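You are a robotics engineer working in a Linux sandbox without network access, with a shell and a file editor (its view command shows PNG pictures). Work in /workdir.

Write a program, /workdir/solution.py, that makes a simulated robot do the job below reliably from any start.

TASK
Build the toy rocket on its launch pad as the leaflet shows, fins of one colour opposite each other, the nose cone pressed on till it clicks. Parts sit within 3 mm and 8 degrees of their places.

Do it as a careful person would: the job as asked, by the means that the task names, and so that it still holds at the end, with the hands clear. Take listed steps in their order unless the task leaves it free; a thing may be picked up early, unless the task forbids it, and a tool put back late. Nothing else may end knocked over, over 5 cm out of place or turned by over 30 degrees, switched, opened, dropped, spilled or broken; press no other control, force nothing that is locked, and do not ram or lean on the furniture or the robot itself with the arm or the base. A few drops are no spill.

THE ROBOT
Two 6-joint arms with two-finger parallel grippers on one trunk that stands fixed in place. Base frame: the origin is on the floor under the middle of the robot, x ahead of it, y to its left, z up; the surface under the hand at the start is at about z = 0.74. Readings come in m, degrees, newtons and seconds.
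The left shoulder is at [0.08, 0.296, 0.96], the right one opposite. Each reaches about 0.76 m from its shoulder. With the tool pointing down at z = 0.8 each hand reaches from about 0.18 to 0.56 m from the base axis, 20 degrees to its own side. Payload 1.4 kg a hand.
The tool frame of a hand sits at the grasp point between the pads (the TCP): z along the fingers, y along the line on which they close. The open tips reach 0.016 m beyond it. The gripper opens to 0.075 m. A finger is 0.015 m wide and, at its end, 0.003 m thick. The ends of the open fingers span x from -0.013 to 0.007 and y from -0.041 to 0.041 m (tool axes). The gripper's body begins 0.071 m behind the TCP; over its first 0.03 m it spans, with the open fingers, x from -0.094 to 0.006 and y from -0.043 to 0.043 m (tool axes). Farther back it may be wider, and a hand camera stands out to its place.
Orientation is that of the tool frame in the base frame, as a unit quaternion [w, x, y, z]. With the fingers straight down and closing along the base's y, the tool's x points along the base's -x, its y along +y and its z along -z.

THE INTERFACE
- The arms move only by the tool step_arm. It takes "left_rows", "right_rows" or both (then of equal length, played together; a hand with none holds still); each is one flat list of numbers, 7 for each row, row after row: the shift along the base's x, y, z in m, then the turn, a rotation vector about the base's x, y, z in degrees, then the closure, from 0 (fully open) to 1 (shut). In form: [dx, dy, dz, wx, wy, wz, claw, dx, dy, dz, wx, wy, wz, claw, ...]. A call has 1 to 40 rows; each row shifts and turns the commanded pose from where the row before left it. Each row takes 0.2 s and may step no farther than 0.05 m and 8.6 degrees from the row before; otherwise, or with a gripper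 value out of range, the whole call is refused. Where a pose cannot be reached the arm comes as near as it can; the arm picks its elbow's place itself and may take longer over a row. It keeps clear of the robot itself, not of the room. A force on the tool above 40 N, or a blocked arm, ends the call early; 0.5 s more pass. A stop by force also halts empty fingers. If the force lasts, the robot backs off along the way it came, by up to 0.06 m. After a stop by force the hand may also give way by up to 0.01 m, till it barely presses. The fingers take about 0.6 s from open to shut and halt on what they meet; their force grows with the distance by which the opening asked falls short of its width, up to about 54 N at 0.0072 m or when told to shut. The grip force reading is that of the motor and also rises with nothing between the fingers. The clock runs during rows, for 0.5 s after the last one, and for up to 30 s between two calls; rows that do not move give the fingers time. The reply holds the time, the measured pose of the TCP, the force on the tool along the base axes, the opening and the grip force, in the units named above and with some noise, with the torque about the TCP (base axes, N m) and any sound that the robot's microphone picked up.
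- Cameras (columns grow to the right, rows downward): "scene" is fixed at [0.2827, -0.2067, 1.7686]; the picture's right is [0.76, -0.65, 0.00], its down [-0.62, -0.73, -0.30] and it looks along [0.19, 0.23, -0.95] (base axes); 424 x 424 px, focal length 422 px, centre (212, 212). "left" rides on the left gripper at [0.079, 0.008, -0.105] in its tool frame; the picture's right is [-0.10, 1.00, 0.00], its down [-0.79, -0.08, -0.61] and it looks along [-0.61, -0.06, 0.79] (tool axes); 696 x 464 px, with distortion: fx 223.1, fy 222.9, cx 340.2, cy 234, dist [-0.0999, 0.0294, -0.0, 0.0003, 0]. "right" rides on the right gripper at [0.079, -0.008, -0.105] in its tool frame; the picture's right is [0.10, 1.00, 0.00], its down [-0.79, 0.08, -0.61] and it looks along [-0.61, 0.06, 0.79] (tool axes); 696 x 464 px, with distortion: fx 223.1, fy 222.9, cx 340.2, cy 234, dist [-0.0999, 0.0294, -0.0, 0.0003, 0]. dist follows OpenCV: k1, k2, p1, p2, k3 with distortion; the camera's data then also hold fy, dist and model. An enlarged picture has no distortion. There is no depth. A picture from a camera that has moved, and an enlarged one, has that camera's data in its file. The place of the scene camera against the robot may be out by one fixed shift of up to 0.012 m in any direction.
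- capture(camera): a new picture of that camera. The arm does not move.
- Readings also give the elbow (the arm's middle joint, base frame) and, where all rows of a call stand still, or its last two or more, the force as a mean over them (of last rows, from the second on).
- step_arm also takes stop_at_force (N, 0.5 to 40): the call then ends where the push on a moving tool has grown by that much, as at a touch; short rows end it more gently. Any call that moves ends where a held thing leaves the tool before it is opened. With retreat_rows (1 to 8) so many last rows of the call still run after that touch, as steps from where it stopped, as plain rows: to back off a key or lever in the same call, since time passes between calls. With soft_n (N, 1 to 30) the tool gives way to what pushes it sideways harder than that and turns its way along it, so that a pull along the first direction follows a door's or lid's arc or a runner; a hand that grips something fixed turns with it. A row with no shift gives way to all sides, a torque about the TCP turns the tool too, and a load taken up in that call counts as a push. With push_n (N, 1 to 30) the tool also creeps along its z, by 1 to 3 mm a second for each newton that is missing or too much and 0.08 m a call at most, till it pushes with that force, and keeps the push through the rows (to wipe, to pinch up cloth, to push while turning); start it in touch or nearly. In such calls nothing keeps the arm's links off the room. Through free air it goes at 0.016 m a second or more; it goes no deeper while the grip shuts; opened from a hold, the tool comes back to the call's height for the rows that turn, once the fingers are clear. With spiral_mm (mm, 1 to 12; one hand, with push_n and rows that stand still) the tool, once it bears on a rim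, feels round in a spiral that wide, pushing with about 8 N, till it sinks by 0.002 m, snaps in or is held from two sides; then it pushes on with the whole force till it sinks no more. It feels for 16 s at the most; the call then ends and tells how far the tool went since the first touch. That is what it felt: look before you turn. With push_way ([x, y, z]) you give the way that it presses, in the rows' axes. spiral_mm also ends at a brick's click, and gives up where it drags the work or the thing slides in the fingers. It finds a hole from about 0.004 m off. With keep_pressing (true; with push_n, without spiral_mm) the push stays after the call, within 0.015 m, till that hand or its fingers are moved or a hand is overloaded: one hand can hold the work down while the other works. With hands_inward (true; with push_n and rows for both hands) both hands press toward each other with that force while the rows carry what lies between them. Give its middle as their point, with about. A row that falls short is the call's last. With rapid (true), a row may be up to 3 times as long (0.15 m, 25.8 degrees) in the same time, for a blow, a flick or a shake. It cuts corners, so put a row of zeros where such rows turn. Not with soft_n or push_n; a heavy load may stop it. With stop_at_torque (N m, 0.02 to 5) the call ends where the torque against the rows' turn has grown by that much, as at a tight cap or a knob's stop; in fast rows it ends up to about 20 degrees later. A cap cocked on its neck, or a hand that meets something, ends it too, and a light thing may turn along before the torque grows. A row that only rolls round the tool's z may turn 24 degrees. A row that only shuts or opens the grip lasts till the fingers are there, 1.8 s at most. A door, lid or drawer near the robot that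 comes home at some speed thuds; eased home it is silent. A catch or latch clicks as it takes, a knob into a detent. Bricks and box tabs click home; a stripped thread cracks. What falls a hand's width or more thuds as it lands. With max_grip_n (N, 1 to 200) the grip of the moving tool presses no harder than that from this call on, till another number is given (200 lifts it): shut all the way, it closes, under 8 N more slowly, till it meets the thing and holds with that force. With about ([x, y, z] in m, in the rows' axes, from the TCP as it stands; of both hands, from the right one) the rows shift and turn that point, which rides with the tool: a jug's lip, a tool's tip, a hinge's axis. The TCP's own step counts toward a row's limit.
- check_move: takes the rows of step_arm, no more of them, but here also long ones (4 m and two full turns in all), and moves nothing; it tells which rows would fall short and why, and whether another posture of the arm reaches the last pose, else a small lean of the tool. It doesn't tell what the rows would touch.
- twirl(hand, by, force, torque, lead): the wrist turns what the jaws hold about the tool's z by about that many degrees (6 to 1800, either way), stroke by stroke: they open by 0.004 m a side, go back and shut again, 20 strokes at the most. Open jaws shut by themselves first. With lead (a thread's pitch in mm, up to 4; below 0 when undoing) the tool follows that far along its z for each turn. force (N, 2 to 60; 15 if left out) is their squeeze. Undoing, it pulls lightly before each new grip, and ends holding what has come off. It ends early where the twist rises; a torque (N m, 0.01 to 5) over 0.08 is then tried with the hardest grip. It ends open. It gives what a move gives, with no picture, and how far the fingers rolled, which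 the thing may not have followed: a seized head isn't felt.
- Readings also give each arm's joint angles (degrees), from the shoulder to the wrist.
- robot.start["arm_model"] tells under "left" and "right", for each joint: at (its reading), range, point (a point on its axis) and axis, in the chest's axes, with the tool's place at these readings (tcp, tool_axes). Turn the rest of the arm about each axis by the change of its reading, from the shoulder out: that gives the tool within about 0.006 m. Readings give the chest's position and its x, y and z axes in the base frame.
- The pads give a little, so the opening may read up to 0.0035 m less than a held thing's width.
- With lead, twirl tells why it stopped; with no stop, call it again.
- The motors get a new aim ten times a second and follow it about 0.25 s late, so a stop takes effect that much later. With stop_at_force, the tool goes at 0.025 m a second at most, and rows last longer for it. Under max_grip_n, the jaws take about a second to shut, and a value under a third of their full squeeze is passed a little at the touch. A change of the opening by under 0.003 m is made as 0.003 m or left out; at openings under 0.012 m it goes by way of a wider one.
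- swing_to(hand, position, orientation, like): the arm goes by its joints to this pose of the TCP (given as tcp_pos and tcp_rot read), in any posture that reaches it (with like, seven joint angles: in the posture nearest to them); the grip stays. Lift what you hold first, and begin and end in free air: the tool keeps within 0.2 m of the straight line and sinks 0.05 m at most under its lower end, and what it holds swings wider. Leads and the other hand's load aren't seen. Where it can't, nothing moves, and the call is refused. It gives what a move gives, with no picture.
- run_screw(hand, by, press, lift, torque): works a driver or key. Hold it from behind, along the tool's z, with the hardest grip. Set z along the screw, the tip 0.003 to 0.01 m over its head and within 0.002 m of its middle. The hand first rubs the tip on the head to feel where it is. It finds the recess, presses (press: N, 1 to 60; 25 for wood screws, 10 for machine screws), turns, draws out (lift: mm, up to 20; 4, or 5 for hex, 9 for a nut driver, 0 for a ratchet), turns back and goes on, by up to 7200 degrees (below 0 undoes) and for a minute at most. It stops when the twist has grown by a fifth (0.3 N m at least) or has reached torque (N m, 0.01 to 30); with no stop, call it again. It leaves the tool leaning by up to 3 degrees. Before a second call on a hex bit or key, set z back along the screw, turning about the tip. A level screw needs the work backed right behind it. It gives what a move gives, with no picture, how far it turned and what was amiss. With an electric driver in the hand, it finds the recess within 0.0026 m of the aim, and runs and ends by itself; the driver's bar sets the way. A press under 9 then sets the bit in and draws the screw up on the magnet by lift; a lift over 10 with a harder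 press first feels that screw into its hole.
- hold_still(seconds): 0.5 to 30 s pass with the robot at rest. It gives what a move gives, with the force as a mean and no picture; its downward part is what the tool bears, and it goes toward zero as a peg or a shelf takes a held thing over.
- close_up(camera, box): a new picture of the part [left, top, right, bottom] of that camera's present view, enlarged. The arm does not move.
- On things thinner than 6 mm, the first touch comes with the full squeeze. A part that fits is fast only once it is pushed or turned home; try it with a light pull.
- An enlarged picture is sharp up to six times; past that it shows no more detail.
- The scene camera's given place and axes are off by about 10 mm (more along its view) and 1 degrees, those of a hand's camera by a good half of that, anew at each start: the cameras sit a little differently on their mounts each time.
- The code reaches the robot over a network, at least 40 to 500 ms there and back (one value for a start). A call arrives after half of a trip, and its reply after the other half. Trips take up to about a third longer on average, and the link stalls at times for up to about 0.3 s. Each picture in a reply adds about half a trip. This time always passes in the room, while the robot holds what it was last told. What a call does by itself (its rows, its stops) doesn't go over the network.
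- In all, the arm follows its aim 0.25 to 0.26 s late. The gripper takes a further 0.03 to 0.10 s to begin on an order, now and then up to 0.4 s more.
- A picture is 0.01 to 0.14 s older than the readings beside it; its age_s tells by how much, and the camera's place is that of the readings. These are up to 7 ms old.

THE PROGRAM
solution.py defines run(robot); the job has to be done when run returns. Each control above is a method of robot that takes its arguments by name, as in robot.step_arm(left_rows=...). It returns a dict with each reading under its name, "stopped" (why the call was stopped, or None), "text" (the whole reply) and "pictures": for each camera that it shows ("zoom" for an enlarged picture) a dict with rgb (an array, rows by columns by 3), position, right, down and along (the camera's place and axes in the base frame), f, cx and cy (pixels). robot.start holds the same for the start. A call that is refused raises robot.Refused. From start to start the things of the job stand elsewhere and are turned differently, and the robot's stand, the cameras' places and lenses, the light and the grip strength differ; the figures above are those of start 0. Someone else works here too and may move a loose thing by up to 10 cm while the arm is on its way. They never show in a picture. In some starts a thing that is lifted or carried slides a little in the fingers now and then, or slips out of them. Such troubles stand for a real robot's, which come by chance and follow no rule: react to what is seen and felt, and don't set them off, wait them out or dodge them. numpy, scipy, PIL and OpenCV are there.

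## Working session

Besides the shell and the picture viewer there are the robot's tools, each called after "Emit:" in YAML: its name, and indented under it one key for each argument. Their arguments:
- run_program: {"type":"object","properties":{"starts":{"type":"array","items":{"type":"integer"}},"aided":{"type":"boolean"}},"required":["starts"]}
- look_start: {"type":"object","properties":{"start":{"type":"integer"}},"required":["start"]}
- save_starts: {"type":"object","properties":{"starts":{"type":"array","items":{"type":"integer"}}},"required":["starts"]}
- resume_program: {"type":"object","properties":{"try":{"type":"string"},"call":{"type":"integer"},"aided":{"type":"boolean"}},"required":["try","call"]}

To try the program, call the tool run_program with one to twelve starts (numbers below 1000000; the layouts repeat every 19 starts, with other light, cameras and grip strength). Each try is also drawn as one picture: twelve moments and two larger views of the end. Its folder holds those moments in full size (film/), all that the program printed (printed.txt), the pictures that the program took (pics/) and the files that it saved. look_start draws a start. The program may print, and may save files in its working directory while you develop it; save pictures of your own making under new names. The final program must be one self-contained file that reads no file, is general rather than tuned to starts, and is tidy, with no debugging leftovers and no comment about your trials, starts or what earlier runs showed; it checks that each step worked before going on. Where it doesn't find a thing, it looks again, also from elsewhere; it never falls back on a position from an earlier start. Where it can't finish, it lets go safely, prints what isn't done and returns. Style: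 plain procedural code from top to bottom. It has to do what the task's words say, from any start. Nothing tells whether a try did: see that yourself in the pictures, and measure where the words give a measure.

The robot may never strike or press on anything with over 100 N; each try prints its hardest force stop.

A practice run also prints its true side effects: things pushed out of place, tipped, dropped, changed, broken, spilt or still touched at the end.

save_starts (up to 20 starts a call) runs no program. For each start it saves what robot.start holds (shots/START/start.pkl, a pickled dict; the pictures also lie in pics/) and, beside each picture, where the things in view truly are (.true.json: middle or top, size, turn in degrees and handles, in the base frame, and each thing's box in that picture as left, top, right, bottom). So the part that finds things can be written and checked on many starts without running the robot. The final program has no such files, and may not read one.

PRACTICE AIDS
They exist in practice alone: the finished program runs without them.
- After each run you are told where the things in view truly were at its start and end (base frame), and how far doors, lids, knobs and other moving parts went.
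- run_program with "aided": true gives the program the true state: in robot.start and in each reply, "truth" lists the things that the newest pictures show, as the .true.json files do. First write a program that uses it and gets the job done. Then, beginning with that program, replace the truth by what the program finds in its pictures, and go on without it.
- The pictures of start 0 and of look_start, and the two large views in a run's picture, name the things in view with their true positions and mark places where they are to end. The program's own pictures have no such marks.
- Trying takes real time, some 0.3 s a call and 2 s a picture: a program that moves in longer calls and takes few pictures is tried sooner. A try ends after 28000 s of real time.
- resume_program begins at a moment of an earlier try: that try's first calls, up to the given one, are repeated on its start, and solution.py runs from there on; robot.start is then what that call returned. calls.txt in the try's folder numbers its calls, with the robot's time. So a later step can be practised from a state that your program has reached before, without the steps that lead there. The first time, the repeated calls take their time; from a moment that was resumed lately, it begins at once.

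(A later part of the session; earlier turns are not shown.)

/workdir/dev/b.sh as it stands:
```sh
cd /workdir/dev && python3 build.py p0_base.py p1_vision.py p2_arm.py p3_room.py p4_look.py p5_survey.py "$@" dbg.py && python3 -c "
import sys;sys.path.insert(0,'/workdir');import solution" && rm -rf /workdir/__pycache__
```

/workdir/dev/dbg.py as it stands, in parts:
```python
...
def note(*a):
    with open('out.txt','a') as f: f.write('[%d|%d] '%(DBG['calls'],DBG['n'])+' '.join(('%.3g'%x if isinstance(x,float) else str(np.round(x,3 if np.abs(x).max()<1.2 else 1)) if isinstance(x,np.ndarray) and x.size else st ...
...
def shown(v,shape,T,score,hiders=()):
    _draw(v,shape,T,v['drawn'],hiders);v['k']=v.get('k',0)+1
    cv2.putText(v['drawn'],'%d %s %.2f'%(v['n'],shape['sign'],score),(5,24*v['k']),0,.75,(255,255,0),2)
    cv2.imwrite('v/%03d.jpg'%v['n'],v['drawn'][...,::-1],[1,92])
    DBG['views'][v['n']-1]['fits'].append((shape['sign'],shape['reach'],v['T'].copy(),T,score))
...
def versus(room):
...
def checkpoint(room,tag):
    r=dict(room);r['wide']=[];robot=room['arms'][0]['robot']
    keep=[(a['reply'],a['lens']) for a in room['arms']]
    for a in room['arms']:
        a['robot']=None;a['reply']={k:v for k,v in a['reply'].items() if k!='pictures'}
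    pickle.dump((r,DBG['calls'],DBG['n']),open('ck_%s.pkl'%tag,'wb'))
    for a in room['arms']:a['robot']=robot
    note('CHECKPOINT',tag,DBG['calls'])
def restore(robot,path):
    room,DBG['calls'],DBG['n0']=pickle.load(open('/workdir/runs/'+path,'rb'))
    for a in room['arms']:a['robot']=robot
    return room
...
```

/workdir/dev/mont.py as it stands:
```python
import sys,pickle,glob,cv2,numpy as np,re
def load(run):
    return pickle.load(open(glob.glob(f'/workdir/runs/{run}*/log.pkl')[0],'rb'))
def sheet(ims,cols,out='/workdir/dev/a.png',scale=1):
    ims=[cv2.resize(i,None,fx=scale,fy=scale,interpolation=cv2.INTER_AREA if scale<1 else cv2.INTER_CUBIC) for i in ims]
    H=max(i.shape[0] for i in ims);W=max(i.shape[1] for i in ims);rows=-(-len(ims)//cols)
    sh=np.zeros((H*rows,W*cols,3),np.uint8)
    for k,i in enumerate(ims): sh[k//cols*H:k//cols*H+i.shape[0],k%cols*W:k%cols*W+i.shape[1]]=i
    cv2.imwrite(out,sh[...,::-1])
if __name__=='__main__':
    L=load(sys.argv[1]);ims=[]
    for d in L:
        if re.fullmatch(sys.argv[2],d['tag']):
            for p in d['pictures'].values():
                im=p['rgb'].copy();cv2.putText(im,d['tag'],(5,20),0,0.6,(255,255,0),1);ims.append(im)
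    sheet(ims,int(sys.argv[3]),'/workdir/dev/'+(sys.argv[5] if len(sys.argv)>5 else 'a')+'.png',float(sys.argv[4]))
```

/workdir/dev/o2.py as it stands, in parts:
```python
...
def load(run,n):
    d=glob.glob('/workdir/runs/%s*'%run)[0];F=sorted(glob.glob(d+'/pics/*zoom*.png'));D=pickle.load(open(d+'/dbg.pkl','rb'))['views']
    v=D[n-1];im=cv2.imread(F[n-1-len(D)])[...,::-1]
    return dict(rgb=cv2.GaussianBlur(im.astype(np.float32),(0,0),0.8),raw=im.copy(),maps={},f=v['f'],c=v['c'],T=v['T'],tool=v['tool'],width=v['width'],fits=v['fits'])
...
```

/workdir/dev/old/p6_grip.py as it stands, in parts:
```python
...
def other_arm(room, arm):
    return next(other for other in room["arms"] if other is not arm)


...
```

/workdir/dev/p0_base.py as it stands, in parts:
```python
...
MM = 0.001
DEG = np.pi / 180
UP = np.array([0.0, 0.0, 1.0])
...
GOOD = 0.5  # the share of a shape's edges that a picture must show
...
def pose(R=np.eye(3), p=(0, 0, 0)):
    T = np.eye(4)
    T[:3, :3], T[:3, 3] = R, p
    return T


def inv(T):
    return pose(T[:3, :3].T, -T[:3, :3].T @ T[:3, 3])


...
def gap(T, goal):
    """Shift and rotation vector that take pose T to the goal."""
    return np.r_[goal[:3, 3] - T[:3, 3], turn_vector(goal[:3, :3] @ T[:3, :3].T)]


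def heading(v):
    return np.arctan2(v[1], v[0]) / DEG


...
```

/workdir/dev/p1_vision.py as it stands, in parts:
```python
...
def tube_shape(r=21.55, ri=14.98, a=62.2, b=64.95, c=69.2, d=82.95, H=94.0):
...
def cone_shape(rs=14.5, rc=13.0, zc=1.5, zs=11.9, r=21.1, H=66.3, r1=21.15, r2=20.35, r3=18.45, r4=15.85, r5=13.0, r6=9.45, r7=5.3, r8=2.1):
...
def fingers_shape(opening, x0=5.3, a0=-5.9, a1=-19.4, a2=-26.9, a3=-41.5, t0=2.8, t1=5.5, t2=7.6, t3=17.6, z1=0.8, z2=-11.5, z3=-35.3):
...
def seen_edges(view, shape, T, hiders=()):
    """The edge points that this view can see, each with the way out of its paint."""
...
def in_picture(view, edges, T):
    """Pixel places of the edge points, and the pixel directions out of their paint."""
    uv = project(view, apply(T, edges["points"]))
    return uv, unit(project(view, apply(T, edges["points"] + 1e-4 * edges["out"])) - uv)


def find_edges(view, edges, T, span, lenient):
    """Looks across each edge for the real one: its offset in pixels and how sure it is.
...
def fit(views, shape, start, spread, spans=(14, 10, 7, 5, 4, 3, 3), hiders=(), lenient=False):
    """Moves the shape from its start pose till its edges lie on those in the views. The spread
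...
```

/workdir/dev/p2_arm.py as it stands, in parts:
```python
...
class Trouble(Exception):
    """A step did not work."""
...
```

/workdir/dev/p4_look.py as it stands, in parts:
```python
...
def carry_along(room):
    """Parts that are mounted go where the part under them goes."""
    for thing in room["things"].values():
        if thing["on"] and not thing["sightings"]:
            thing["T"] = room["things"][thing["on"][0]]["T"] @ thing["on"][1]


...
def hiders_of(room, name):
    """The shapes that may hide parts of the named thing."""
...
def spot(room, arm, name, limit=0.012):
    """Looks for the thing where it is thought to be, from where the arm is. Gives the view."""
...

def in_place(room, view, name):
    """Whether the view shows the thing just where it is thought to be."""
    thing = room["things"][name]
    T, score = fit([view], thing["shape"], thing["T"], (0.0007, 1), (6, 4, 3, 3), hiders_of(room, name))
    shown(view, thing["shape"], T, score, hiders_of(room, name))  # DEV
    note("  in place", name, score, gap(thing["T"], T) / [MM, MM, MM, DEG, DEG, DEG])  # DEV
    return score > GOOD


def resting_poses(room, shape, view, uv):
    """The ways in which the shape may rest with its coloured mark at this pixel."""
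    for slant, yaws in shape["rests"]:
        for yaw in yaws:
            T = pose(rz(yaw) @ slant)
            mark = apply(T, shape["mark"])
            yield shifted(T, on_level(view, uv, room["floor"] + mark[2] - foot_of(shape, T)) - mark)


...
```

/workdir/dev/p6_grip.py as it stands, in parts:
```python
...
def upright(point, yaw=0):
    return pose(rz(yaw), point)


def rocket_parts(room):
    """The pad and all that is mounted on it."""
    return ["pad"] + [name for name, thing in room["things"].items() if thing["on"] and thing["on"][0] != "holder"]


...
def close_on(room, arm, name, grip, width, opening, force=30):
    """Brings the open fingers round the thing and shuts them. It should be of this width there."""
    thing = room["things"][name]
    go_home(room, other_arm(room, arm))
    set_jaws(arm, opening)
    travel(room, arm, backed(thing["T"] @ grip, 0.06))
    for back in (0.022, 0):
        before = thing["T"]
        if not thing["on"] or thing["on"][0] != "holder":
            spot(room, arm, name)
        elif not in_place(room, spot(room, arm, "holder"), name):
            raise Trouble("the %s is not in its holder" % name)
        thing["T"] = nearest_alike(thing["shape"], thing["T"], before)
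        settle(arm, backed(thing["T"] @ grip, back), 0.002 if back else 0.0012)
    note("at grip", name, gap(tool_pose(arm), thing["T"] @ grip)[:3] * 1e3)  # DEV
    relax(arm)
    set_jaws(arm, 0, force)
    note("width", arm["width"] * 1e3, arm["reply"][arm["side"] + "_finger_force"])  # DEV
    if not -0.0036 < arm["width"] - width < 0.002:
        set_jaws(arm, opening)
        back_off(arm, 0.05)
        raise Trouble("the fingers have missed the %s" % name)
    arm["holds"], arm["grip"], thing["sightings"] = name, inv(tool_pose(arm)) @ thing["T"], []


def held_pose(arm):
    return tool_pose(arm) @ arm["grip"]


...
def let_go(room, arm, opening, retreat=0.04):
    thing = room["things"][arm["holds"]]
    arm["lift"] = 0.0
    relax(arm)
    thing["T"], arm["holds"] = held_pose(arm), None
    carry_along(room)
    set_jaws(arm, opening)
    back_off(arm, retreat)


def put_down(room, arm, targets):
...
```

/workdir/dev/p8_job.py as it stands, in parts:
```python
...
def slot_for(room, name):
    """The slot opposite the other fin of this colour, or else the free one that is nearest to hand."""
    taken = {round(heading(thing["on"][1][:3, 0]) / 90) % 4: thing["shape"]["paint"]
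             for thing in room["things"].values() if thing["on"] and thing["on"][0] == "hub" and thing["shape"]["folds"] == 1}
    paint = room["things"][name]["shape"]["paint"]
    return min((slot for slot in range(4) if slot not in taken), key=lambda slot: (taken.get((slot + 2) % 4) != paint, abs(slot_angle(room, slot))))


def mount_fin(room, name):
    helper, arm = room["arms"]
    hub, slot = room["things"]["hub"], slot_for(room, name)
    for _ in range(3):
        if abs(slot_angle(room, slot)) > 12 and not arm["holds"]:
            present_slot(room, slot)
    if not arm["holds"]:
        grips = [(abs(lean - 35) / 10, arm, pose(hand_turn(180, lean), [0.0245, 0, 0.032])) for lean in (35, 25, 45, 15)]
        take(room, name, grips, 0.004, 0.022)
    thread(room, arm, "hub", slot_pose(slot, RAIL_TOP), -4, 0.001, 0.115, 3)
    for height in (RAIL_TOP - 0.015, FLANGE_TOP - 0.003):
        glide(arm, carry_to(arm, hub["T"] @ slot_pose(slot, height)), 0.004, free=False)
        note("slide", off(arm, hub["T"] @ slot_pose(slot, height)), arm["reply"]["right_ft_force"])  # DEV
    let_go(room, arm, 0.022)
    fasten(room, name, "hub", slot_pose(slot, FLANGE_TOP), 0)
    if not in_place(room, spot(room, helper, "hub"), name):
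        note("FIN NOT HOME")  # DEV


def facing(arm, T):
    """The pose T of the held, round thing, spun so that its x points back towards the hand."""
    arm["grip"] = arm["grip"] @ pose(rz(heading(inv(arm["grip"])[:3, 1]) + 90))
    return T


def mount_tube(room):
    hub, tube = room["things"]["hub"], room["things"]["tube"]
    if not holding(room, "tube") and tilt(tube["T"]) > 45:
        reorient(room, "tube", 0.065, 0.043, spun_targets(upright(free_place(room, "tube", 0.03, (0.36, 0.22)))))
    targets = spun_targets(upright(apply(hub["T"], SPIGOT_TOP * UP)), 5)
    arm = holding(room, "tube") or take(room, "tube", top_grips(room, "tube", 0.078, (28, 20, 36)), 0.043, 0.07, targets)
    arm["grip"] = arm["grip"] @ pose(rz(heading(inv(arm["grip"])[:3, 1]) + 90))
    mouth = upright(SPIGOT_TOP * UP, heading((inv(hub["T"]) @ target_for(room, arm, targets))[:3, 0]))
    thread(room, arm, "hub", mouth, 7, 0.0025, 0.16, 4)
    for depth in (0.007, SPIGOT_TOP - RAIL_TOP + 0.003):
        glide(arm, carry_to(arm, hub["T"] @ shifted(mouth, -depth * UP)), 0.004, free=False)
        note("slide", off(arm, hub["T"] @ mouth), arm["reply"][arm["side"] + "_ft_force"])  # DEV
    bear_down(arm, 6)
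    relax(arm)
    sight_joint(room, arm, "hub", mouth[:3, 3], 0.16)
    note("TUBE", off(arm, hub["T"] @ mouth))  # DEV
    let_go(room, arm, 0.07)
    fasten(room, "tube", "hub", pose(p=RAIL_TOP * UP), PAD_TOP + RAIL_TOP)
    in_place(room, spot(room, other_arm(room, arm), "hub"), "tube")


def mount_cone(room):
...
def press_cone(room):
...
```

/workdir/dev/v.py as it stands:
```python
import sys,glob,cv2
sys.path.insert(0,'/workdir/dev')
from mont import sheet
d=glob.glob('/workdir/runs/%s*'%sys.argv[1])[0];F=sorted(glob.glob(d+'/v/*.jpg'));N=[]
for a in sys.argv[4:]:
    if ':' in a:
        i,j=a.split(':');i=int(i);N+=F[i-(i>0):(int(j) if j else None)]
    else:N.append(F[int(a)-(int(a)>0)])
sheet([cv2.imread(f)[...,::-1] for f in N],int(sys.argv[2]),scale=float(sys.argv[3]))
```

Emit:
resume_program:
  try: "014_start0"
  call: 99

```text
start 0: the program ran to its end; ended at 313 s after 103 calls; force stops 0; side effects: rk fin2 is still touched; picture: runs/016_start0/film.png
truly, at the start (base frame, m): launch pad middle [0.506, 0.139, 0.791], turned -101.0 degrees; fin hub middle [0.334, 0.049, 0.782], turned 176.0 degrees; yellow rocket fin middle [0.432, -0.074, 0.775], turned 178.0 degrees; blue rocket fin middle [0.431, -0.11, 0.775], turned 178.0 degrees; yellow rocket fin middle [0.43, -0.146, 0.775], turned 178.0 degrees; blue rocket fin middle [0.428, -0.182, 0.775], turned 178.0 degrees; rocket body tube middle [0.505, 0.363, 0.796], turned -22.0 degrees; nose cone middle [0.331, 0.306, 0.769], turned -128.0 degrees; green project board middle [0.426, 0.062, 0.744], turned -92.0 degrees; fin holder middle [0.429, -0.128, 0.756], turned -92.0 degrees
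truly, at the end (base frame, m): launch pad middle [0.463, 0.053, 0.791], turned -117.0 degrees; fin hub middle [0.464, 0.052, 0.796], turned 41.0 degrees; yellow rocket fin middle [0.492, 0.077, 0.789], turned 41.0 degrees; blue rocket fin middle [0.431, -0.109, 0.775], turned 178.0 degrees; yellow rocket fin middle [0.429, -0.145, 0.808], turned 178.0 degrees; blue rocket fin middle [0.428, -0.18, 0.775], turned 178.0 degrees; rocket body tube middle [0.505, 0.363, 0.796], turned -22.0 degrees; nose cone middle [0.331, 0.306, 0.769], turned -128.0 degrees; fin holder middle [0.429, -0.127, 0.756], turned -92.0 degrees; green project board middle [0.426, 0.062, 0.744], turned -92.0 degrees; rocket leaflet middle [0.772, -0.054, 0.873], turned -73.0 degrees
ile "solution.py", line 1520, in mount_fin
    thread(room, arm, "hub", slot_pose(slot, RAIL_TOP), -4, 0.001, 0.115, 3)
    ~~~~~~^^^^^^^^^^^^^^^^^^^^^^^^^^^^^^^^^^^^^^^^^^^^^^^^^^^^^^^^^^^^^^^^^^
  File "solution.py", line 1383, in thread
    travel(room, arm, carry_to(arm, seat["T"] @ mouth @ pose(ry(pitch), [0.008, 0, 0.018])))
    ~~~~~~^^^^^^^^^^^^^^^^^^^^^^^^^^^^^^^^^^^^^^^^^^^^^^^^^^^^^^^^^^^^^^^^^^^^^^^^^^^^^^^^^^
  File "solution.py", line 714, in travel
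    raise Trouble("a place is out of the %s arm's reach" % arm["side"])
<run_path>.Trouble: a place is out of the right arm's reach
```

```bash
cd /workdir; cut -c1-200 runs/016_start0/out.txt | grep -v "^ \|  sight\|  part" | head -90
```

```text
[99|0] look from right 1.33
[99|0] travel right [ 0.422 -0.134  0.924] routes [28.3] 20
[101|1] fin yellow [0.204 0.801 0.039 0.031]
[101|1] fin blue [0.023 0.046 0.089 0.8  ]
[101|1] fin yellow [0.22  0.985 0.071 0.043]
[101|1] fin blue [0.036 0.053 0.271 0.755]
[101|1] plan yellow fin 1 2.99 right [ 0.544 -0.004 -0.839]
[101|1] travel left [0.29 0.36 1.02] routes [17.2] 12.9
[103|1] travel right [ 0.398 -0.068  0.835] routes [36.1] 20
[105|2]   in place yellow fin 1 0.911 [ 0.013  0.159 -0.061  0.07   0.069  0.263]
[107|3]   in place yellow fin 1 0.8 [ 0.144 -0.063  0.15  -0.182  0.353 -0.11 ]
[109|3] at grip yellow fin 1 [ 0.083 -0.488 -0.795]
[111|3] width 3.2 33.6
[113|4] travel right [0.428 0.028 0.863] routes [10.5] 8.39
[115|4] look from left 0.667
[115|4] travel left [0.373 0.131 0.917] routes [25.1] 20
[118|6] first seen [ 8.2  1.9 18.4  0.2 -3.1 -0.7]
[122|8] hover [ 0.8  0.2  3.2  0.3 -3.9  0.4] lands 1.71
[123|8] trim 1 left -0.14
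[124|8] felt [ 0.     1.093  0.    -0.745  0.     0.   ] [-1.7, -1.4, 0.3]
[127|10] DOWN yellow fin 1 0 [ 0.   0.2 -5.1  0.2 -4.2  0.2] [-1.0, -0.8, -0.3]
[128|10] slide [ 0.8 -0.8 -3.9 -0.2 -0.2  0. ] [3.6, 1.7, 0.0]
[129|10] slide [ 0.5 -0.2  3.4 -0.1  0.   0. ] [-1.1, -0.7, 4.6]
[133|11]   in place yellow fin 1 0.72 [ 0.466  0.179  0.074  0.262 -0.939  0.358]
[133|11] CHECKPOINT fin1 133
[133|11] turn hub 3.47 left -180
[133|11] travel right [ 0.29 -0.36  1.02] routes [19.7] 13.6
[135|11] travel left [0.456 0.048 0.888] routes [39.2] 20
[140|13] at grip hub [-0.898  0.051 -0.282]
[142|13] width 27.8 16.3
[147|14] turned; off by 178
[147|14] turn hub 3.46 left 178
[148|14] travel left [0.47  0.076 0.888] routes [18.8] 11.3
[153|16] at grip hub [-0.218 -0.769 -0.254]
[155|16] width 27.8 16.3
[160|17] turned; off by 180
[160|17] turn hub 3.61 left 180
[161|17] travel left [0.47  0.071 0.889] routes [10.5] 8.88
[177|19] at grip hub [ 0.4 -0.3  1.5]
[179|19] width 27.8 16.2
[184|20] turned; off by 180
[184|20] plan yellow fin 2 2.99 right [ 0.556 -0.008 -0.831]
[184|20] travel left [0.29 0.36 1.02] routes [9.7] 7.04
[186|20] travel right [ 0.399 -0.14   0.83 ] routes [39.9] 20
[188|21]   in place yellow fin 2 0.851 [-0.002 -0.071 -0.233  0.12   0.152 -0.084]
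[192|22]   in place yellow fin 2 0.794 [ 0.118 -0.15   0.158 -0.279  0.236 -0.222]
[198|22] at grip yellow fin 2 [ 1.06 -0.29  0.56]
[200|22] width 3.2 33.9
[202|23] Traceback (most recent call last):
<run_path>.Trouble: a place is out of the right arm's reach

[202|23] END 195 8.52
```

```bash
cd /workdir/dev && cat > ed.py <<'E'
def sub(f,a,b,n=1):
    f='/workdir/dev/'+f;s=open(f).read();assert s.count(a)>=1,(f,a);open(f,'w').write(s.replace(a,b,n))
def cut(f,a,b,new):
    f='/workdir/dev/'+f;s=open(f).read();i=s.index(a);j=s.index(b,i+1) if b else len(s);open(f,'w').write(s[:i]+new+s[j:])
E
python3 - <<'E'
from ed import *
cut('p4_look.py','def in_place','def resting_poses','''def stands_proud(room, view, name):
    """How far the view shows a mounted part above its place; infinite if it doesn't show it there."""
    thing, hiders = room["things"][name], hiders_of(room, name)
    T, score = max((fit([view], thing["shape"], thing["T"] @ pose(p=height * UP), (0.0005, 0.7), (5, 4, 3, 3), hiders)
                    for height in np.arange(0, 0.025, 0.0015)), key=lambda f: f[1])
    shown(view, thing["shape"], T, score, hiders)  # DEV
    note("  proud", name, score, gap(thing["T"], T) / [MM, MM, MM, DEG, DEG, DEG])  # DEV
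    return (inv(thing["T"]) @ T)[2, 3] if score > GOOD else np.inf


''')
sub('p6_grip.py','''        if not thing["on"] or thing["on"][0] != "holder":
            spot(room, arm, name)
        elif not in_place(room, spot(room, arm, "holder"), name):
            raise Trouble("the %s is not in its holder" % name)
''','''        if thing["on"] and is_fin(thing):
            proud = stands_proud(room, spot(room, arm, thing["on"][0]), name)
            if proud == np.inf:
                raise Trouble("the %s is not where it was" % name)
            thing["T"] = thing["T"] @ pose(p=proud * UP * (proud > 0.002))
        else:
            spot(room, arm, name)
''')
sub('p6_grip.py','''    thing["T"], arm["holds"] = held_pose(arm), None
    carry_along(room)
''','''    thing["T"], arm["holds"] = held_pose(arm), None
    if thing["on"]:
        base, place = thing["on"]
        thing["on"] = base, upright(place[:3, 3], heading((inv(room["things"][base]["T"]) @ thing["T"])[:3, 0]))
    carry_along(room)
''')
sub('p6_grip.py','''def rocket_parts(room):''','''def is_fin(thing):
    return thing["shape"]["folds"] == 1


def rocket_parts(room):''')
sub('p8_job.py','''thing["on"][0] == "hub" and thing["shape"]["folds"] == 1}''','''thing["on"][0] == "hub" and is_fin(thing)}''')
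sub('p8_job.py','''    if not in_place(room, spot(room, helper, "hub"), name):
        note("FIN NOT HOME")  # DEV
''','''    stands_proud(room, spot(room, helper, "hub"), name)
''')
sub('p8_job.py','''    in_place(room, spot(room, other_arm(room, arm), "hub"), "tube")''','''    stands_proud(room, spot(room, other_arm(room, arm), "hub"), "tube")''')
cut('p8_job.py','def facing','def mount_tube','')
E
cat > x8.py <<'E'
def run(robot):
    room=restore(robot,'016_start0/ck_fin1.pkl')
    for k,name in list(enumerate(('yellow fin 1','yellow fin 2','blue fin 1','blue fin 2')))[1:]:
        mount_fin(room,name);checkpoint(room,'fin%d'%(k+1))
    mount_tube(room);checkpoint(room,'tube')
    mount_cone(room);checkpoint(room,'cone')
    press_cone(room)
    versus(room)
E
sh b.sh p6_grip.py p7_fit.py p8_job.py x8.py
```

```text
(no output)
```

Emit:
resume_program:
  try: "016_start0"
  call: 133

```text
start 0: the program ran to its end; ended at 641 s after 277 calls; force stops 0; side effects: none; picture: runs/017_start0/film.png
truly, at the start (base frame, m): launch pad middle [0.506, 0.139, 0.791], turned -101.0 degrees; fin hub middle [0.334, 0.049, 0.782], turned 176.0 degrees; yellow rocket fin middle [0.432, -0.074, 0.775], turned 178.0 degrees; blue rocket fin middle [0.431, -0.11, 0.775], turned 178.0 degrees; yellow rocket fin middle [0.43, -0.146, 0.775], turned 178.0 degrees; blue rocket fin middle [0.428, -0.182, 0.775], turned 178.0 degrees; rocket body tube middle [0.505, 0.363, 0.796], turned -22.0 degrees; nose cone middle [0.331, 0.306, 0.769], turned -128.0 degrees; green project board middle [0.426, 0.062, 0.744], turned -92.0 degrees; fin holder middle [0.429, -0.128, 0.756], turned -92.0 degrees
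truly, at the end (base frame, m): launch pad middle [0.463, 0.053, 0.791], turned -118.0 degrees; fin hub middle [0.463, 0.052, 0.796], turned -49.0 degrees; yellow rocket fin middle [0.489, 0.024, 0.789], turned -49.0 degrees; blue rocket fin middle [0.492, 0.078, 0.789], turned 41.0 degrees; yellow rocket fin middle [0.438, 0.081, 0.789], turned 131.0 degrees; blue rocket fin middle [0.435, 0.027, 0.789], turned -139.0 degrees; rocket body tube middle [0.463, 0.052, 0.86], turned -61.0 degrees; nose cone middle [0.463, 0.052, 0.929], turned 146.0 degrees; green project board middle [0.426, 0.062, 0.744], turned -92.0 degrees; fin holder middle [0.428, -0.13, 0.756], turned -93.0 degrees; rocket leaflet middle [0.772, -0.054, 0.873], turned -73.0 degrees
```

```bash
cd /workdir && cut -c1-260 runs/017_start0/out.txt | grep -v "  sight\|  part\|travel\|look from\|trim\|felt" | head -120
```

```text
[133|0] turn hub 3.47 left -180
[143|2] at grip hub [-1.116  0.115 -0.346]
[145|2] width 27.8 16.5
[150|3] turned; off by -1.83
[150|3] plan yellow fin 2 2.99 right [ 0.556 -0.008 -0.831]
[154|4]   proud yellow fin 2 0.909 [-0.033 -0.018 -0.177  0.091  0.101 -0.09 ]
[157|5]   proud yellow fin 2 0.849 [ 0.032 -0.117  0.107 -0.347  0.107 -0.238]
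[160|5] at grip yellow fin 2 [0.5   0.595 0.662]
[162|5] width 3.2 32.6
[169|8] first seen [ 5.4 -3.4 20.2  0.1 -4.  -0.1]
[174|10] hover [ 0.8 -0.1  3.   0.  -4.1 -0.1] lands 1.66
[178|12] DOWN yellow fin 2 0 [ 0.1 -0.1 -4.5 -0.  -4.4  0. ] [-0.6, -0.5, 0.0]
[179|12] slide [ 0.6  0.2 -6.2 -0.2 -0.4 -0.1] [1.7, 2.1, 0.3]
[180|12] slide [-0.3 -0.1  3.9  0.   0.  -0. ] [-1.3, -0.9, 4.1]
[184|13]   proud yellow fin 2 0.729 [-0.013 -0.292  0.056 -0.121 -0.118 -0.207]
[184|13] CHECKPOINT fin2 184
[184|13] turn hub 1.98 left 88.2
[196|15] at grip hub [-1.3 -0.2 -1.3]
[198|15] width 28.5 16.3
[203|16] turned; off by 0.789
[203|16] plan blue fin 1 2.85 right [ 0.561 -0.009 -0.828]
[207|17]   proud blue fin 1 0.734 [ 0.07   0.09  -0.056  0.111  0.001 -0.376]
[210|18]   proud blue fin 1 0.615 [ 0.1  0.1  1.5  0.1 -0.  -0.3]
[216|18] at grip blue fin 1 [-1.3  0.2 -1.4]
[218|18] width 3.2 30.8
[225|21] first seen [13.4  0.7 22.8  0.6 -4.7 -0. ]
[232|23] hover [ 0.4 -1.7  2.9  0.  -4.   0.4] lands 1.23
[237|25] DOWN blue fin 1 0 [ 0.2 -0.  -5.9  1.3 -4.5  2. ] [-0.1, 0.3, 0.6]
[238|25] slide [-0.7 -0.4 -6.1 -0.  -0.6  0.1] [3.1, 2.6, -0.9]
[239|25] slide [-1.9 -0.4 24.9 -0.   0.2  0.1] [-5.9, -5.7, 15.4]
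[243|26]   proud blue fin 1 0.413 [-0.365 -0.046  1.025 -0.769  0.673  0.669]
[243|26] CHECKPOINT fin3 243
[243|26] turn hub 3.41 left -179
[252|28] at grip hub [ 0.058 -0.749 -0.741]
[254|28] width 27.8 16.1
[259|29] turned; off by -0.257
[259|29] plan blue fin 2 2.85 right [ 0.561 -0.01  -0.828]
[263|30]   proud blue fin 2 0.82 [ 0.069 -0.08  -0.072  0.056  0.065 -0.467]
[268|31]   proud blue fin 2 0.734 [ 0.133 -0.071  0.086  0.046  0.028 -0.279]
[269|31] at grip blue fin 2 [-0.798 -0.761 -0.432]
[271|31] width 3.2 32.5
[278|34] first seen [ 9.7 -2.  20.6  0.9 -3.4 -0.3]
[282|36] hover [-1.2  0.2  2.7 -0.1 -2.6  0.2] lands -0.439
[287|38] hover [ 0.2  0.7  4.2  0.5 -4.8 -0.5] lands 1.46
[292|40] DOWN blue fin 2 0 [ 0.4  0.3 -7.5  0.1 -5.6 -1. ] [-1.3, -0.6, 0.3]
[293|40] slide [-0.1  0.4 -4.8 -0.1 -0.1 -0. ] [2.1, 2.7, -0.3]
[294|40] slide [-1.1 -0.5  3.5 -0.   0.1  0. ] [-1.4, -2.5, 5.6]
[298|41]   proud blue fin 2 0.46 [-0.25   0.074  0.657 -0.244 -0.297 -0.25 ]
[298|41] CHECKPOINT fin4 298
[298|41] plan tube 0.00122 left [ 0.447  0.083 -0.891]
[308|43] at grip tube [-0.06   0.883 -0.581]
[310|43] width 42.2 26.3
[317|46] first seen [11.2  1.8 12.3  0.5  6.2 -0.1]
[323|48] hover [ 1.6 -0.1  3.2 -0.1  7.2  0.1] lands 2.55
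[327|50] DOWN tube 0 [ 0.1 -0.1 -5.8 -0.1  6.2 -0.1] [-0.1, 1.0, -0.9]
[328|50] slide [ 0.2 -0.1 -6.7  0.1 -0.2 -0.1] [-3.2, 1.0, -0.9]
[329|50] slide [  0.1   0.9 -15.4   0.1  -0.2   0. ] [-0.1, 1.1, 4.2]
[330|50] bear 6 [-0.2, 0.5, 8.0] [-0.028  0.11   0.043  0.074  0.    -0.085]
[333|52] TUBE [  0.2   0.3 -14.7   0.9   0.5   0.4]
[337|53]   proud tube 0.209 [-0.096  0.383  0.494  0.04  -0.11  -0.023]
[337|53] CHECKPOINT tube 337
[337|53] plan cone 1.23 left [ 0.309  0.393 -0.866]
[346|55] at grip cone [ 0.517 -0.087  0.692]
[348|55] width 41.9 25.9
[356|58] first seen [-6.   0.5 23.5  6.4 -1.2 -0.4]
[361|60] hover [-1.2 -0.1  6.1 -0.3  0.6  0.2]
[368|62] hover [ 1.7 -0.8  6.3 -0.4 -0.2  0.3]
[375|64] hover [ 1.6 -0.7  5.9 -0.5 -0.1  0.2]
[379|66] hover [0.5 0.7 3.1 0.5 0.2 0.1]
[380|66] slide [  0.5   0.2 -10.7   0.1  -0.   -0. ] [-0.4, 1.0, 1.5]
[383|68] DOWN cone [ 0.9 -0.3 -9.4  0.  -0.6  0. ]
[386|68] CHECKPOINT cone 386
[386|68] plan cone 1.33 left [ 0.366 -0.231 -0.902]
[395|70] at grip cone [0.621 0.295 0.939]
[397|70] width 41.9 53.9
[398|70] bear 8 [0.8, -0.8, 10.4] [ 0.     0.135  0.126  0.01   0.    -0.078]
[398|70] pressed [ 3.5  0.9 83.1  1.1 -3.2 -0. ] False
[399|70] bear 14 [1.0, -0.7, 16.4] [0.    0.168 0.041 0.066 0.041 0.   ]
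[399|70] pressed [ 4.2  0.9 81.5  1.1 -3.4 -0. ] False
[400|70]   >> step_arm {} None ['heard: snap']
[400|70] bear 20 [-0.7, -0.2, 20.8] [ 0.     0.191  0.32   0.124  0.033 -0.06 ]
[400|70] pressed [ 6.6  1.5 78.3  1.3 -4.1 -0.1] False
[401|70] bear 26 [0.1, -0.6, 26.6] [ 0.     0.707  0.191 -0.025  0.074 -0.005]
[401|70] pressed [ 8.5  1.7 71.9  1.5 -4.9 -0. ] False
[402|70] bear 32 [-0.9, 0.5, 33.1] [ 0.     0.311 -0.18   0.129  0.128 -0.009]
[402|70] pressed [ 8.7  1.3 70.4  1.4 -5.2  0. ] False
[407|72] CONE [-0.1  0.4 82.3 -0.2 -0.6  0. ]
[410|72]     hub [0.461 0.058 0.794] 0.654
[410|72]     holder [ 0.431 -0.127  0.752] 0.575
[410|72]     pad [0.461 0.06  0.789] 0.541
[410|72]     tube [0.462 0.06  0.857] 0.716
[410|72]     cone [0.463 0.06  0.925] 0.716
[410|72]     yellow fin 1 [0.487 0.03  0.787] 0.654
[410|72]     blue fin 1 [0.49  0.084 0.787] 0.654
[410|72]     yellow fin 2 [0.435 0.087 0.787] 0.654
[410|72]     blue fin 2 [0.433 0.032 0.787] 0.654
[410|72]     left [ 0.1  0.6  0.2  0.4  2.5 -0.2] [ 1.7 -0.2 -1.9] [-0.338 -0.355  0.273] slack [-0.5 -1.4 -0.5 -1.7 -0.8 -0.6  0.5  0.8  1.5  0.3  0.7  0.7]
[410|72]     right [ 1.4  0.8 -0.7 -0.4  1.7 -2. ] [ 0.771  0.139 -0.963] [-0.114  0.141 -0.269] slack [-0.5 -1.  -0.8 -1.3 -0.5 -0.7  0.7  0.8  1.1  1.   0.8  0.6]
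[410|72]     floor 46 far 0.5936303 cpu 31.1
[410|72] END 669 31.1
```

View /workdir/runs/017_start0/film.png

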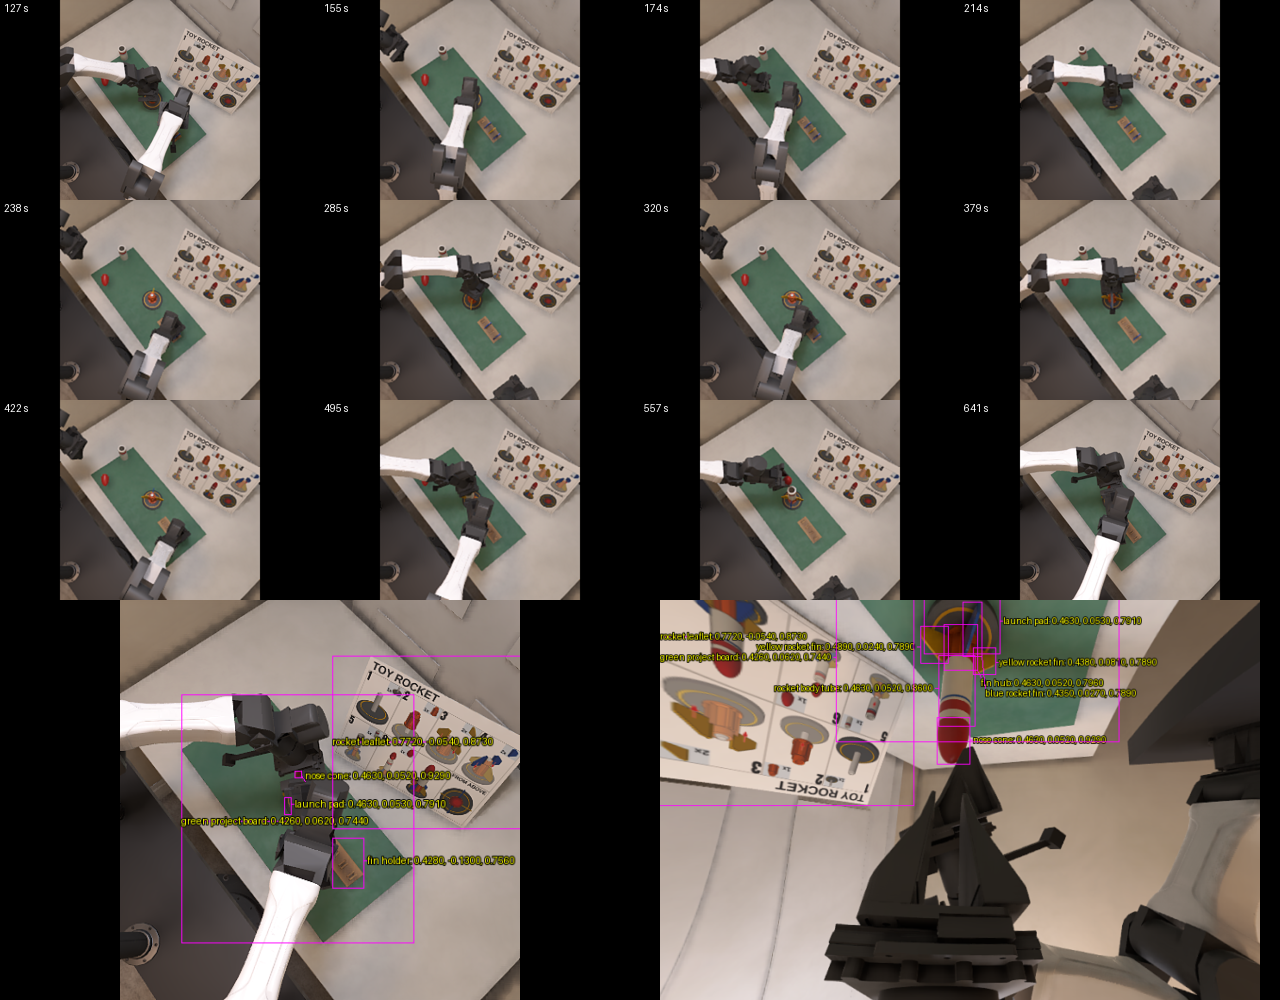

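```bash
cd /workdir && grep "part" runs/017_start0/out.txt | tail -14 | cut -c1-160; grep "nose cone" dev/truths.txt | head -2; python3 dev/v.py 017 3 0.8 13 26 41 49 50 53 65 66 69 70 71 72
```

```text
[282|36]   part 0.845 [ 0.007  0.097 -0.154  0.362 -0.569  0.156] [-0.4 -0.1 39. ]
[287|38]   part 0.856 [ 0.162  0.148  0.022 -0.183  0.15  -0.031] [-0.6 -0.1 39.1]
[292|40]   part 0.793 [ 0.042  0.002  0.142 -0.402  0.3   -0.02 ] [-0.7 -0.1 39. ]
[317|46]   part 0.589 [-0.623  0.418  1.024 -0.25  -0.459  0.01 ] [37.4  0.1 68.4]
[323|48]   part 0.686 [-0.243  0.061  0.602 -0.226 -0.32  -0.002] [37.2  0.1 67.8]
[327|50]   part 0.776 [ 0.328 -0.044 -0.325  0.121  0.058  0.009] [37.2  0.2 68.3]
[333|52]   part 0.593 [-0.7 -0.1 -2.3 -0.8  0.2 -0. ] [38.7 -0.2 70. ]
[356|58]   part 0.772 [ 0.7 -0.5 -1.   3.1  4.8  0. ] [23.8 -0.1 12.5]
[361|60]   part 0.599 [ 0.1  0.1  1.7 -0.6 -0.   0. ] [22.2 -0.  12. ]
[368|62]   part 0.603 [-0.078  0.125  0.029  0.029 -0.075  0.001] [22.2  0.  11.9]
[375|64]   part 0.594 [-0.109 -0.017  0.04  -0.067 -0.115  0.001] [22.2 -0.1 11.8]
[379|66]   part 0.567 [-0.448  0.269 -0.388 -0.026  0.116 -0.001] [22.7 -0.1 11.4]
[383|68]   part 0.739 [ 0.276  0.285  0.027  0.413 -0.384  0.006] [22.7  0.3 11.5]
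[407|72]   part 0.695 [ 1.8 -2.2 -1.6 -0.3 -1.5 -0. ] [10.  -0.4 29. ]
     nose cone [0.331, 0.306, 0.769] [0.043, 0.043, 0.066] -128.0 103 [0.74, 0.797]
     nose cone [0.463, 0.199, 0.769] [0.043, 0.043, 0.066] -78.0 103 [0.74, 0.797]
```

View /workdir/dev/a.png

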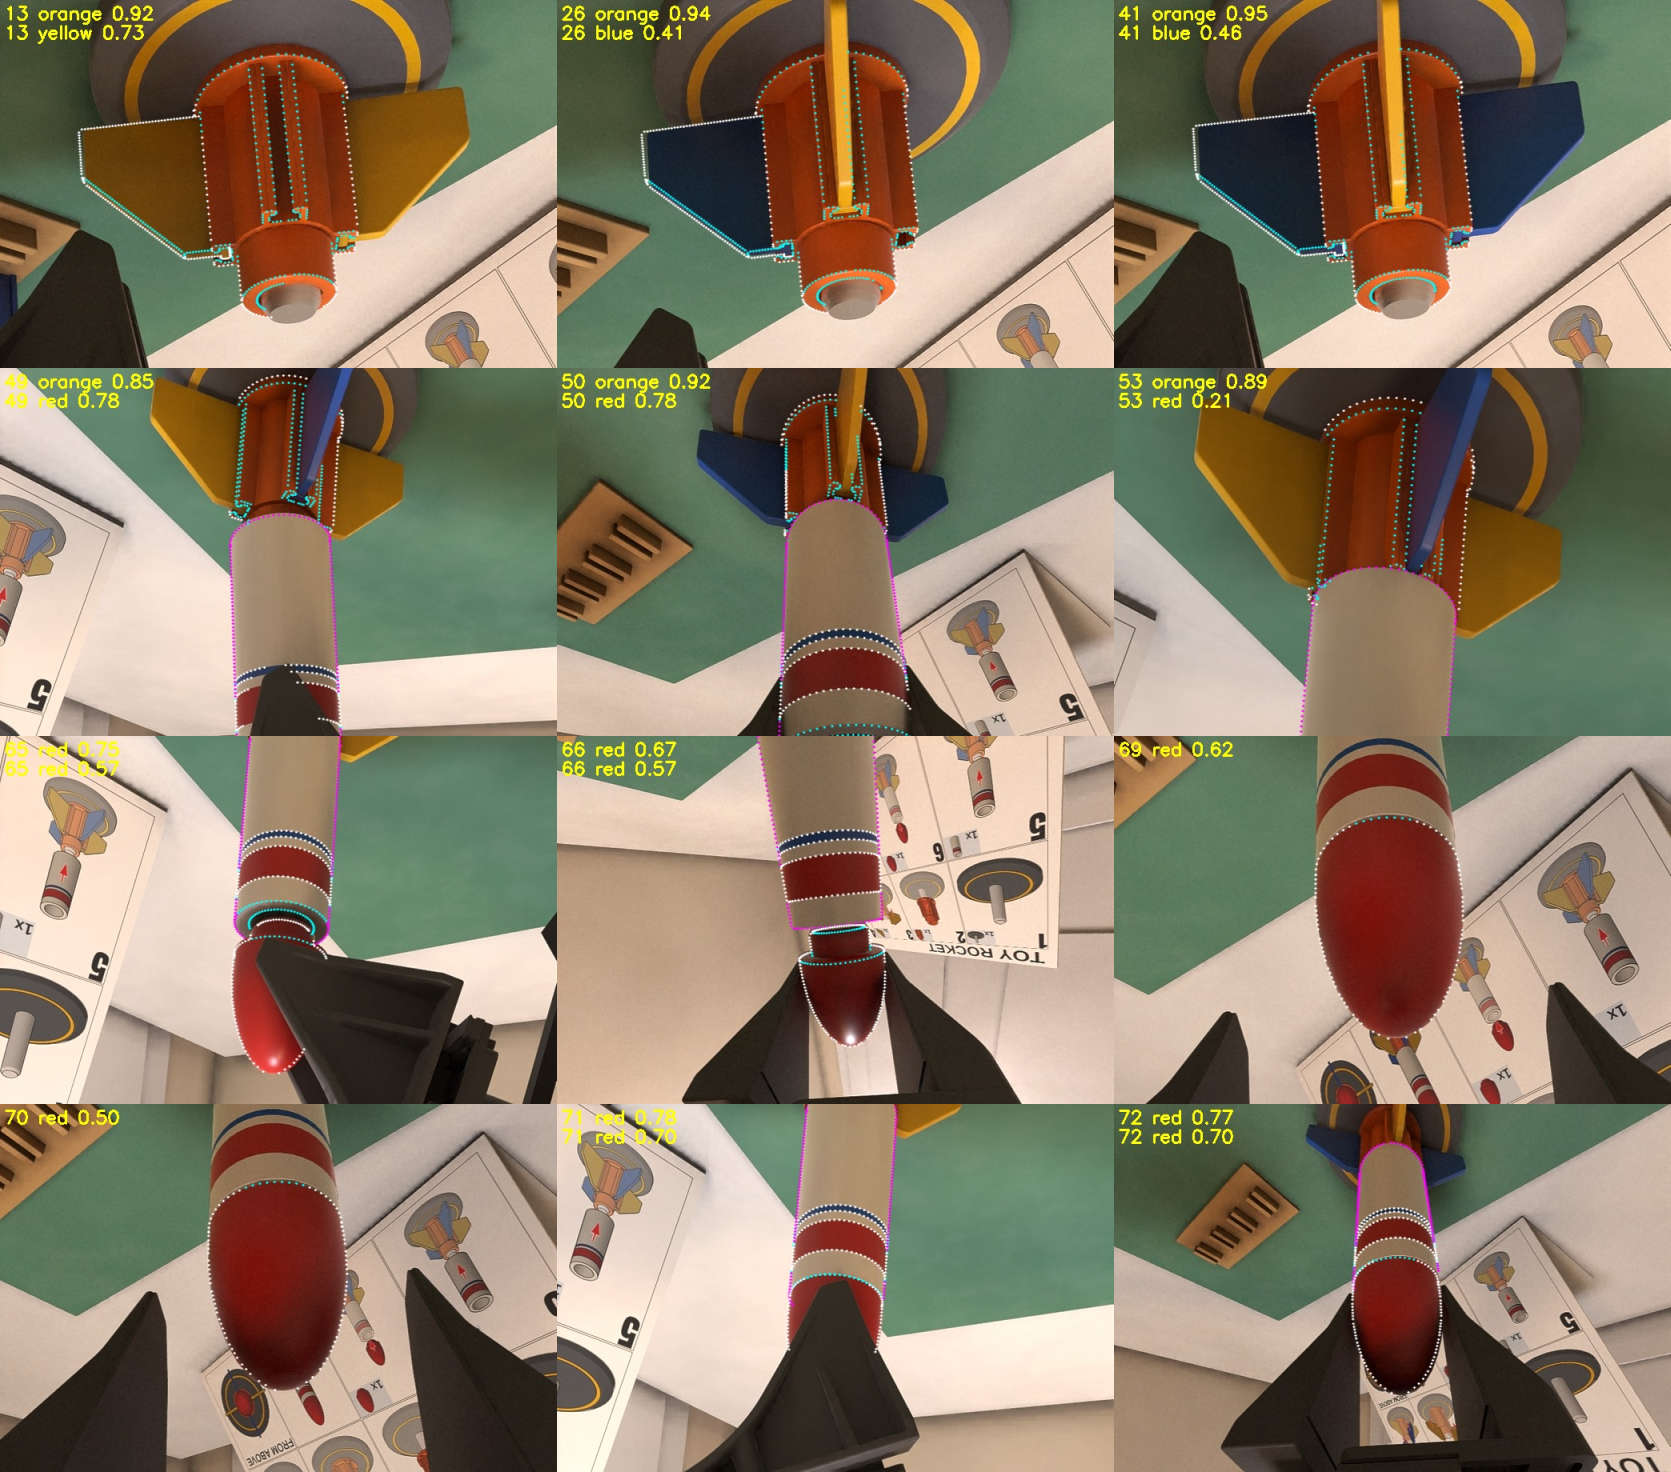

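```bash
cd /workdir/dev && python3 - <<'E'
import json
L=json.load(open('../shots/8/pics/000_scene.true.json'))
for t in (L if isinstance(L,list) else L['things']):
    if t['name'] in('nose cone','rocket body tube','green project board'):print(t)
E
cat > o4.py <<'E'
from o2 import *
cases=[]
for n in (54,55,56,57,58,65,66,69,70,72):
    v=load('017',n);f=[f for f in v['fits'] if f[0]=='red' and f[1]<0.048][-1];v['T']=f[2]
    hid=[(fingers_shape(round(v['width'],3)),v['tool'])] if n not in(57,65) else []
    if n>=69: hid.append((tube_shape(),f[3]@pose(p=[0,0,-0.0821])))
    cases.append([v,f[3],hid])
P=dict(rs=14.5, rc=13.0, zc=1.5, zs=11.9, r=21.1, H=66.3, r1=21.15, r2=20.35, r3=18.45, r4=15.85, r5=13.0, r6=9.45, r7=5.3, r8=2.1)
def sc(P):
    m=cone_shape(**P);return np.array([fit([v],m,T,(0.003,2),(5,4,3,3),hid)[1] for v,T,hid in cases])
best=sc(P);print(best);best=best.mean()
for step in (0.4,0.2,0.2):
    for k in list(P)[3:]:
        for s in (step,-step):
            while True:
                Q=dict(P);Q[k]=round(Q[k]+s,2);x=sc(Q).mean()
                if x>best+0.001:P,best=Q,x
                else:break
    print(best,P)
print(sc(P))
m=cone_shape(**P);ims=[]
for v,T,hid in cases[:2]+cases[-3:-1]:
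    T,s=fit([v],m,T,(0.003,2),(5,4,3,3),hid);e=seen_edges(v,m,T,hid);o,sure,_=find_edges(v,e,T,3,False);uv,_=in_picture(v,e,T);im=v['raw'].copy()
    for (x,y),oo,ss in zip(uv,o,sure):cv2.circle(im,(int(x),int(y)),2,(0,255,0) if ss>.3 and abs(oo)<1.3 else (255,255,0) if ss>.3 else (0,128,255),-1)
    ims.append(im)
sheet(ims,2,scale=1)
E
time python3 o4.py
```

```text
{'name': 'rocket body tube', 'centre': [0.364, 0.492, 0.761], 'size': [0.043, 0.043, 0.095], 'yaw': -4.0, 'tilt': 90, 'foot_top_z': [0.734, 0.787]}
{'name': 'nose cone', 'centre': [0.283, -0.03, 0.769], 'size': [0.043, 0.043, 0.066], 'yaw': 21.0, 'tilt': 103, 'foot_top_z': [0.74, 0.797]}
{'name': 'green project board', 'centre': [0.335, 0.095, 0.744], 'size': [0.66, 0.3, 0.009], 'yaw': -88.0, 'tilt': 0, 'foot_top_z': [0.74, 0.749], 'box': [165, 239, 424, 341]}
[0.94 0.81 0.42 0.65 0.53 0.65 0.57 0.68 0.52 0.87]
0.6637020639529998 {'rs': 14.5, 'rc': 13.0, 'zc': 1.5, 'zs': 11.9, 'r': 21.1, 'H': 66.3, 'r1': 21.15, 'r2': 20.35, 'r3': 18.45, 'r4': 15.85, 'r5': 13.0, 'r6': 9.45, 'r7': 5.3, 'r8': 2.1}
0.6637020639529998 {'rs': 14.5, 'rc': 13.0, 'zc': 1.5, 'zs': 11.9, 'r': 21.1, 'H': 66.3, 'r1': 21.15, 'r2': 20.35, 'r3': 18.45, 'r4': 15.85, 'r5': 13.0, 'r6': 9.45, 'r7': 5.3, 'r8': 2.1}
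0.6637020639529998 {'rs': 14.5, 'rc': 13.0, 'zc': 1.5, 'zs': 11.9, 'r': 21.1, 'H': 66.3, 'r1': 21.15, 'r2': 20.35, 'r3': 18.45, 'r4': 15.85, 'r5': 13.0, 'r6': 9.45, 'r7': 5.3, 'r8': 2.1}
[0.94 0.81 0.42 0.65 0.53 0.65 0.57 0.68 0.52 0.87]
real	0m6.841s
user	0m6.808s
sys	0m0.085s
```

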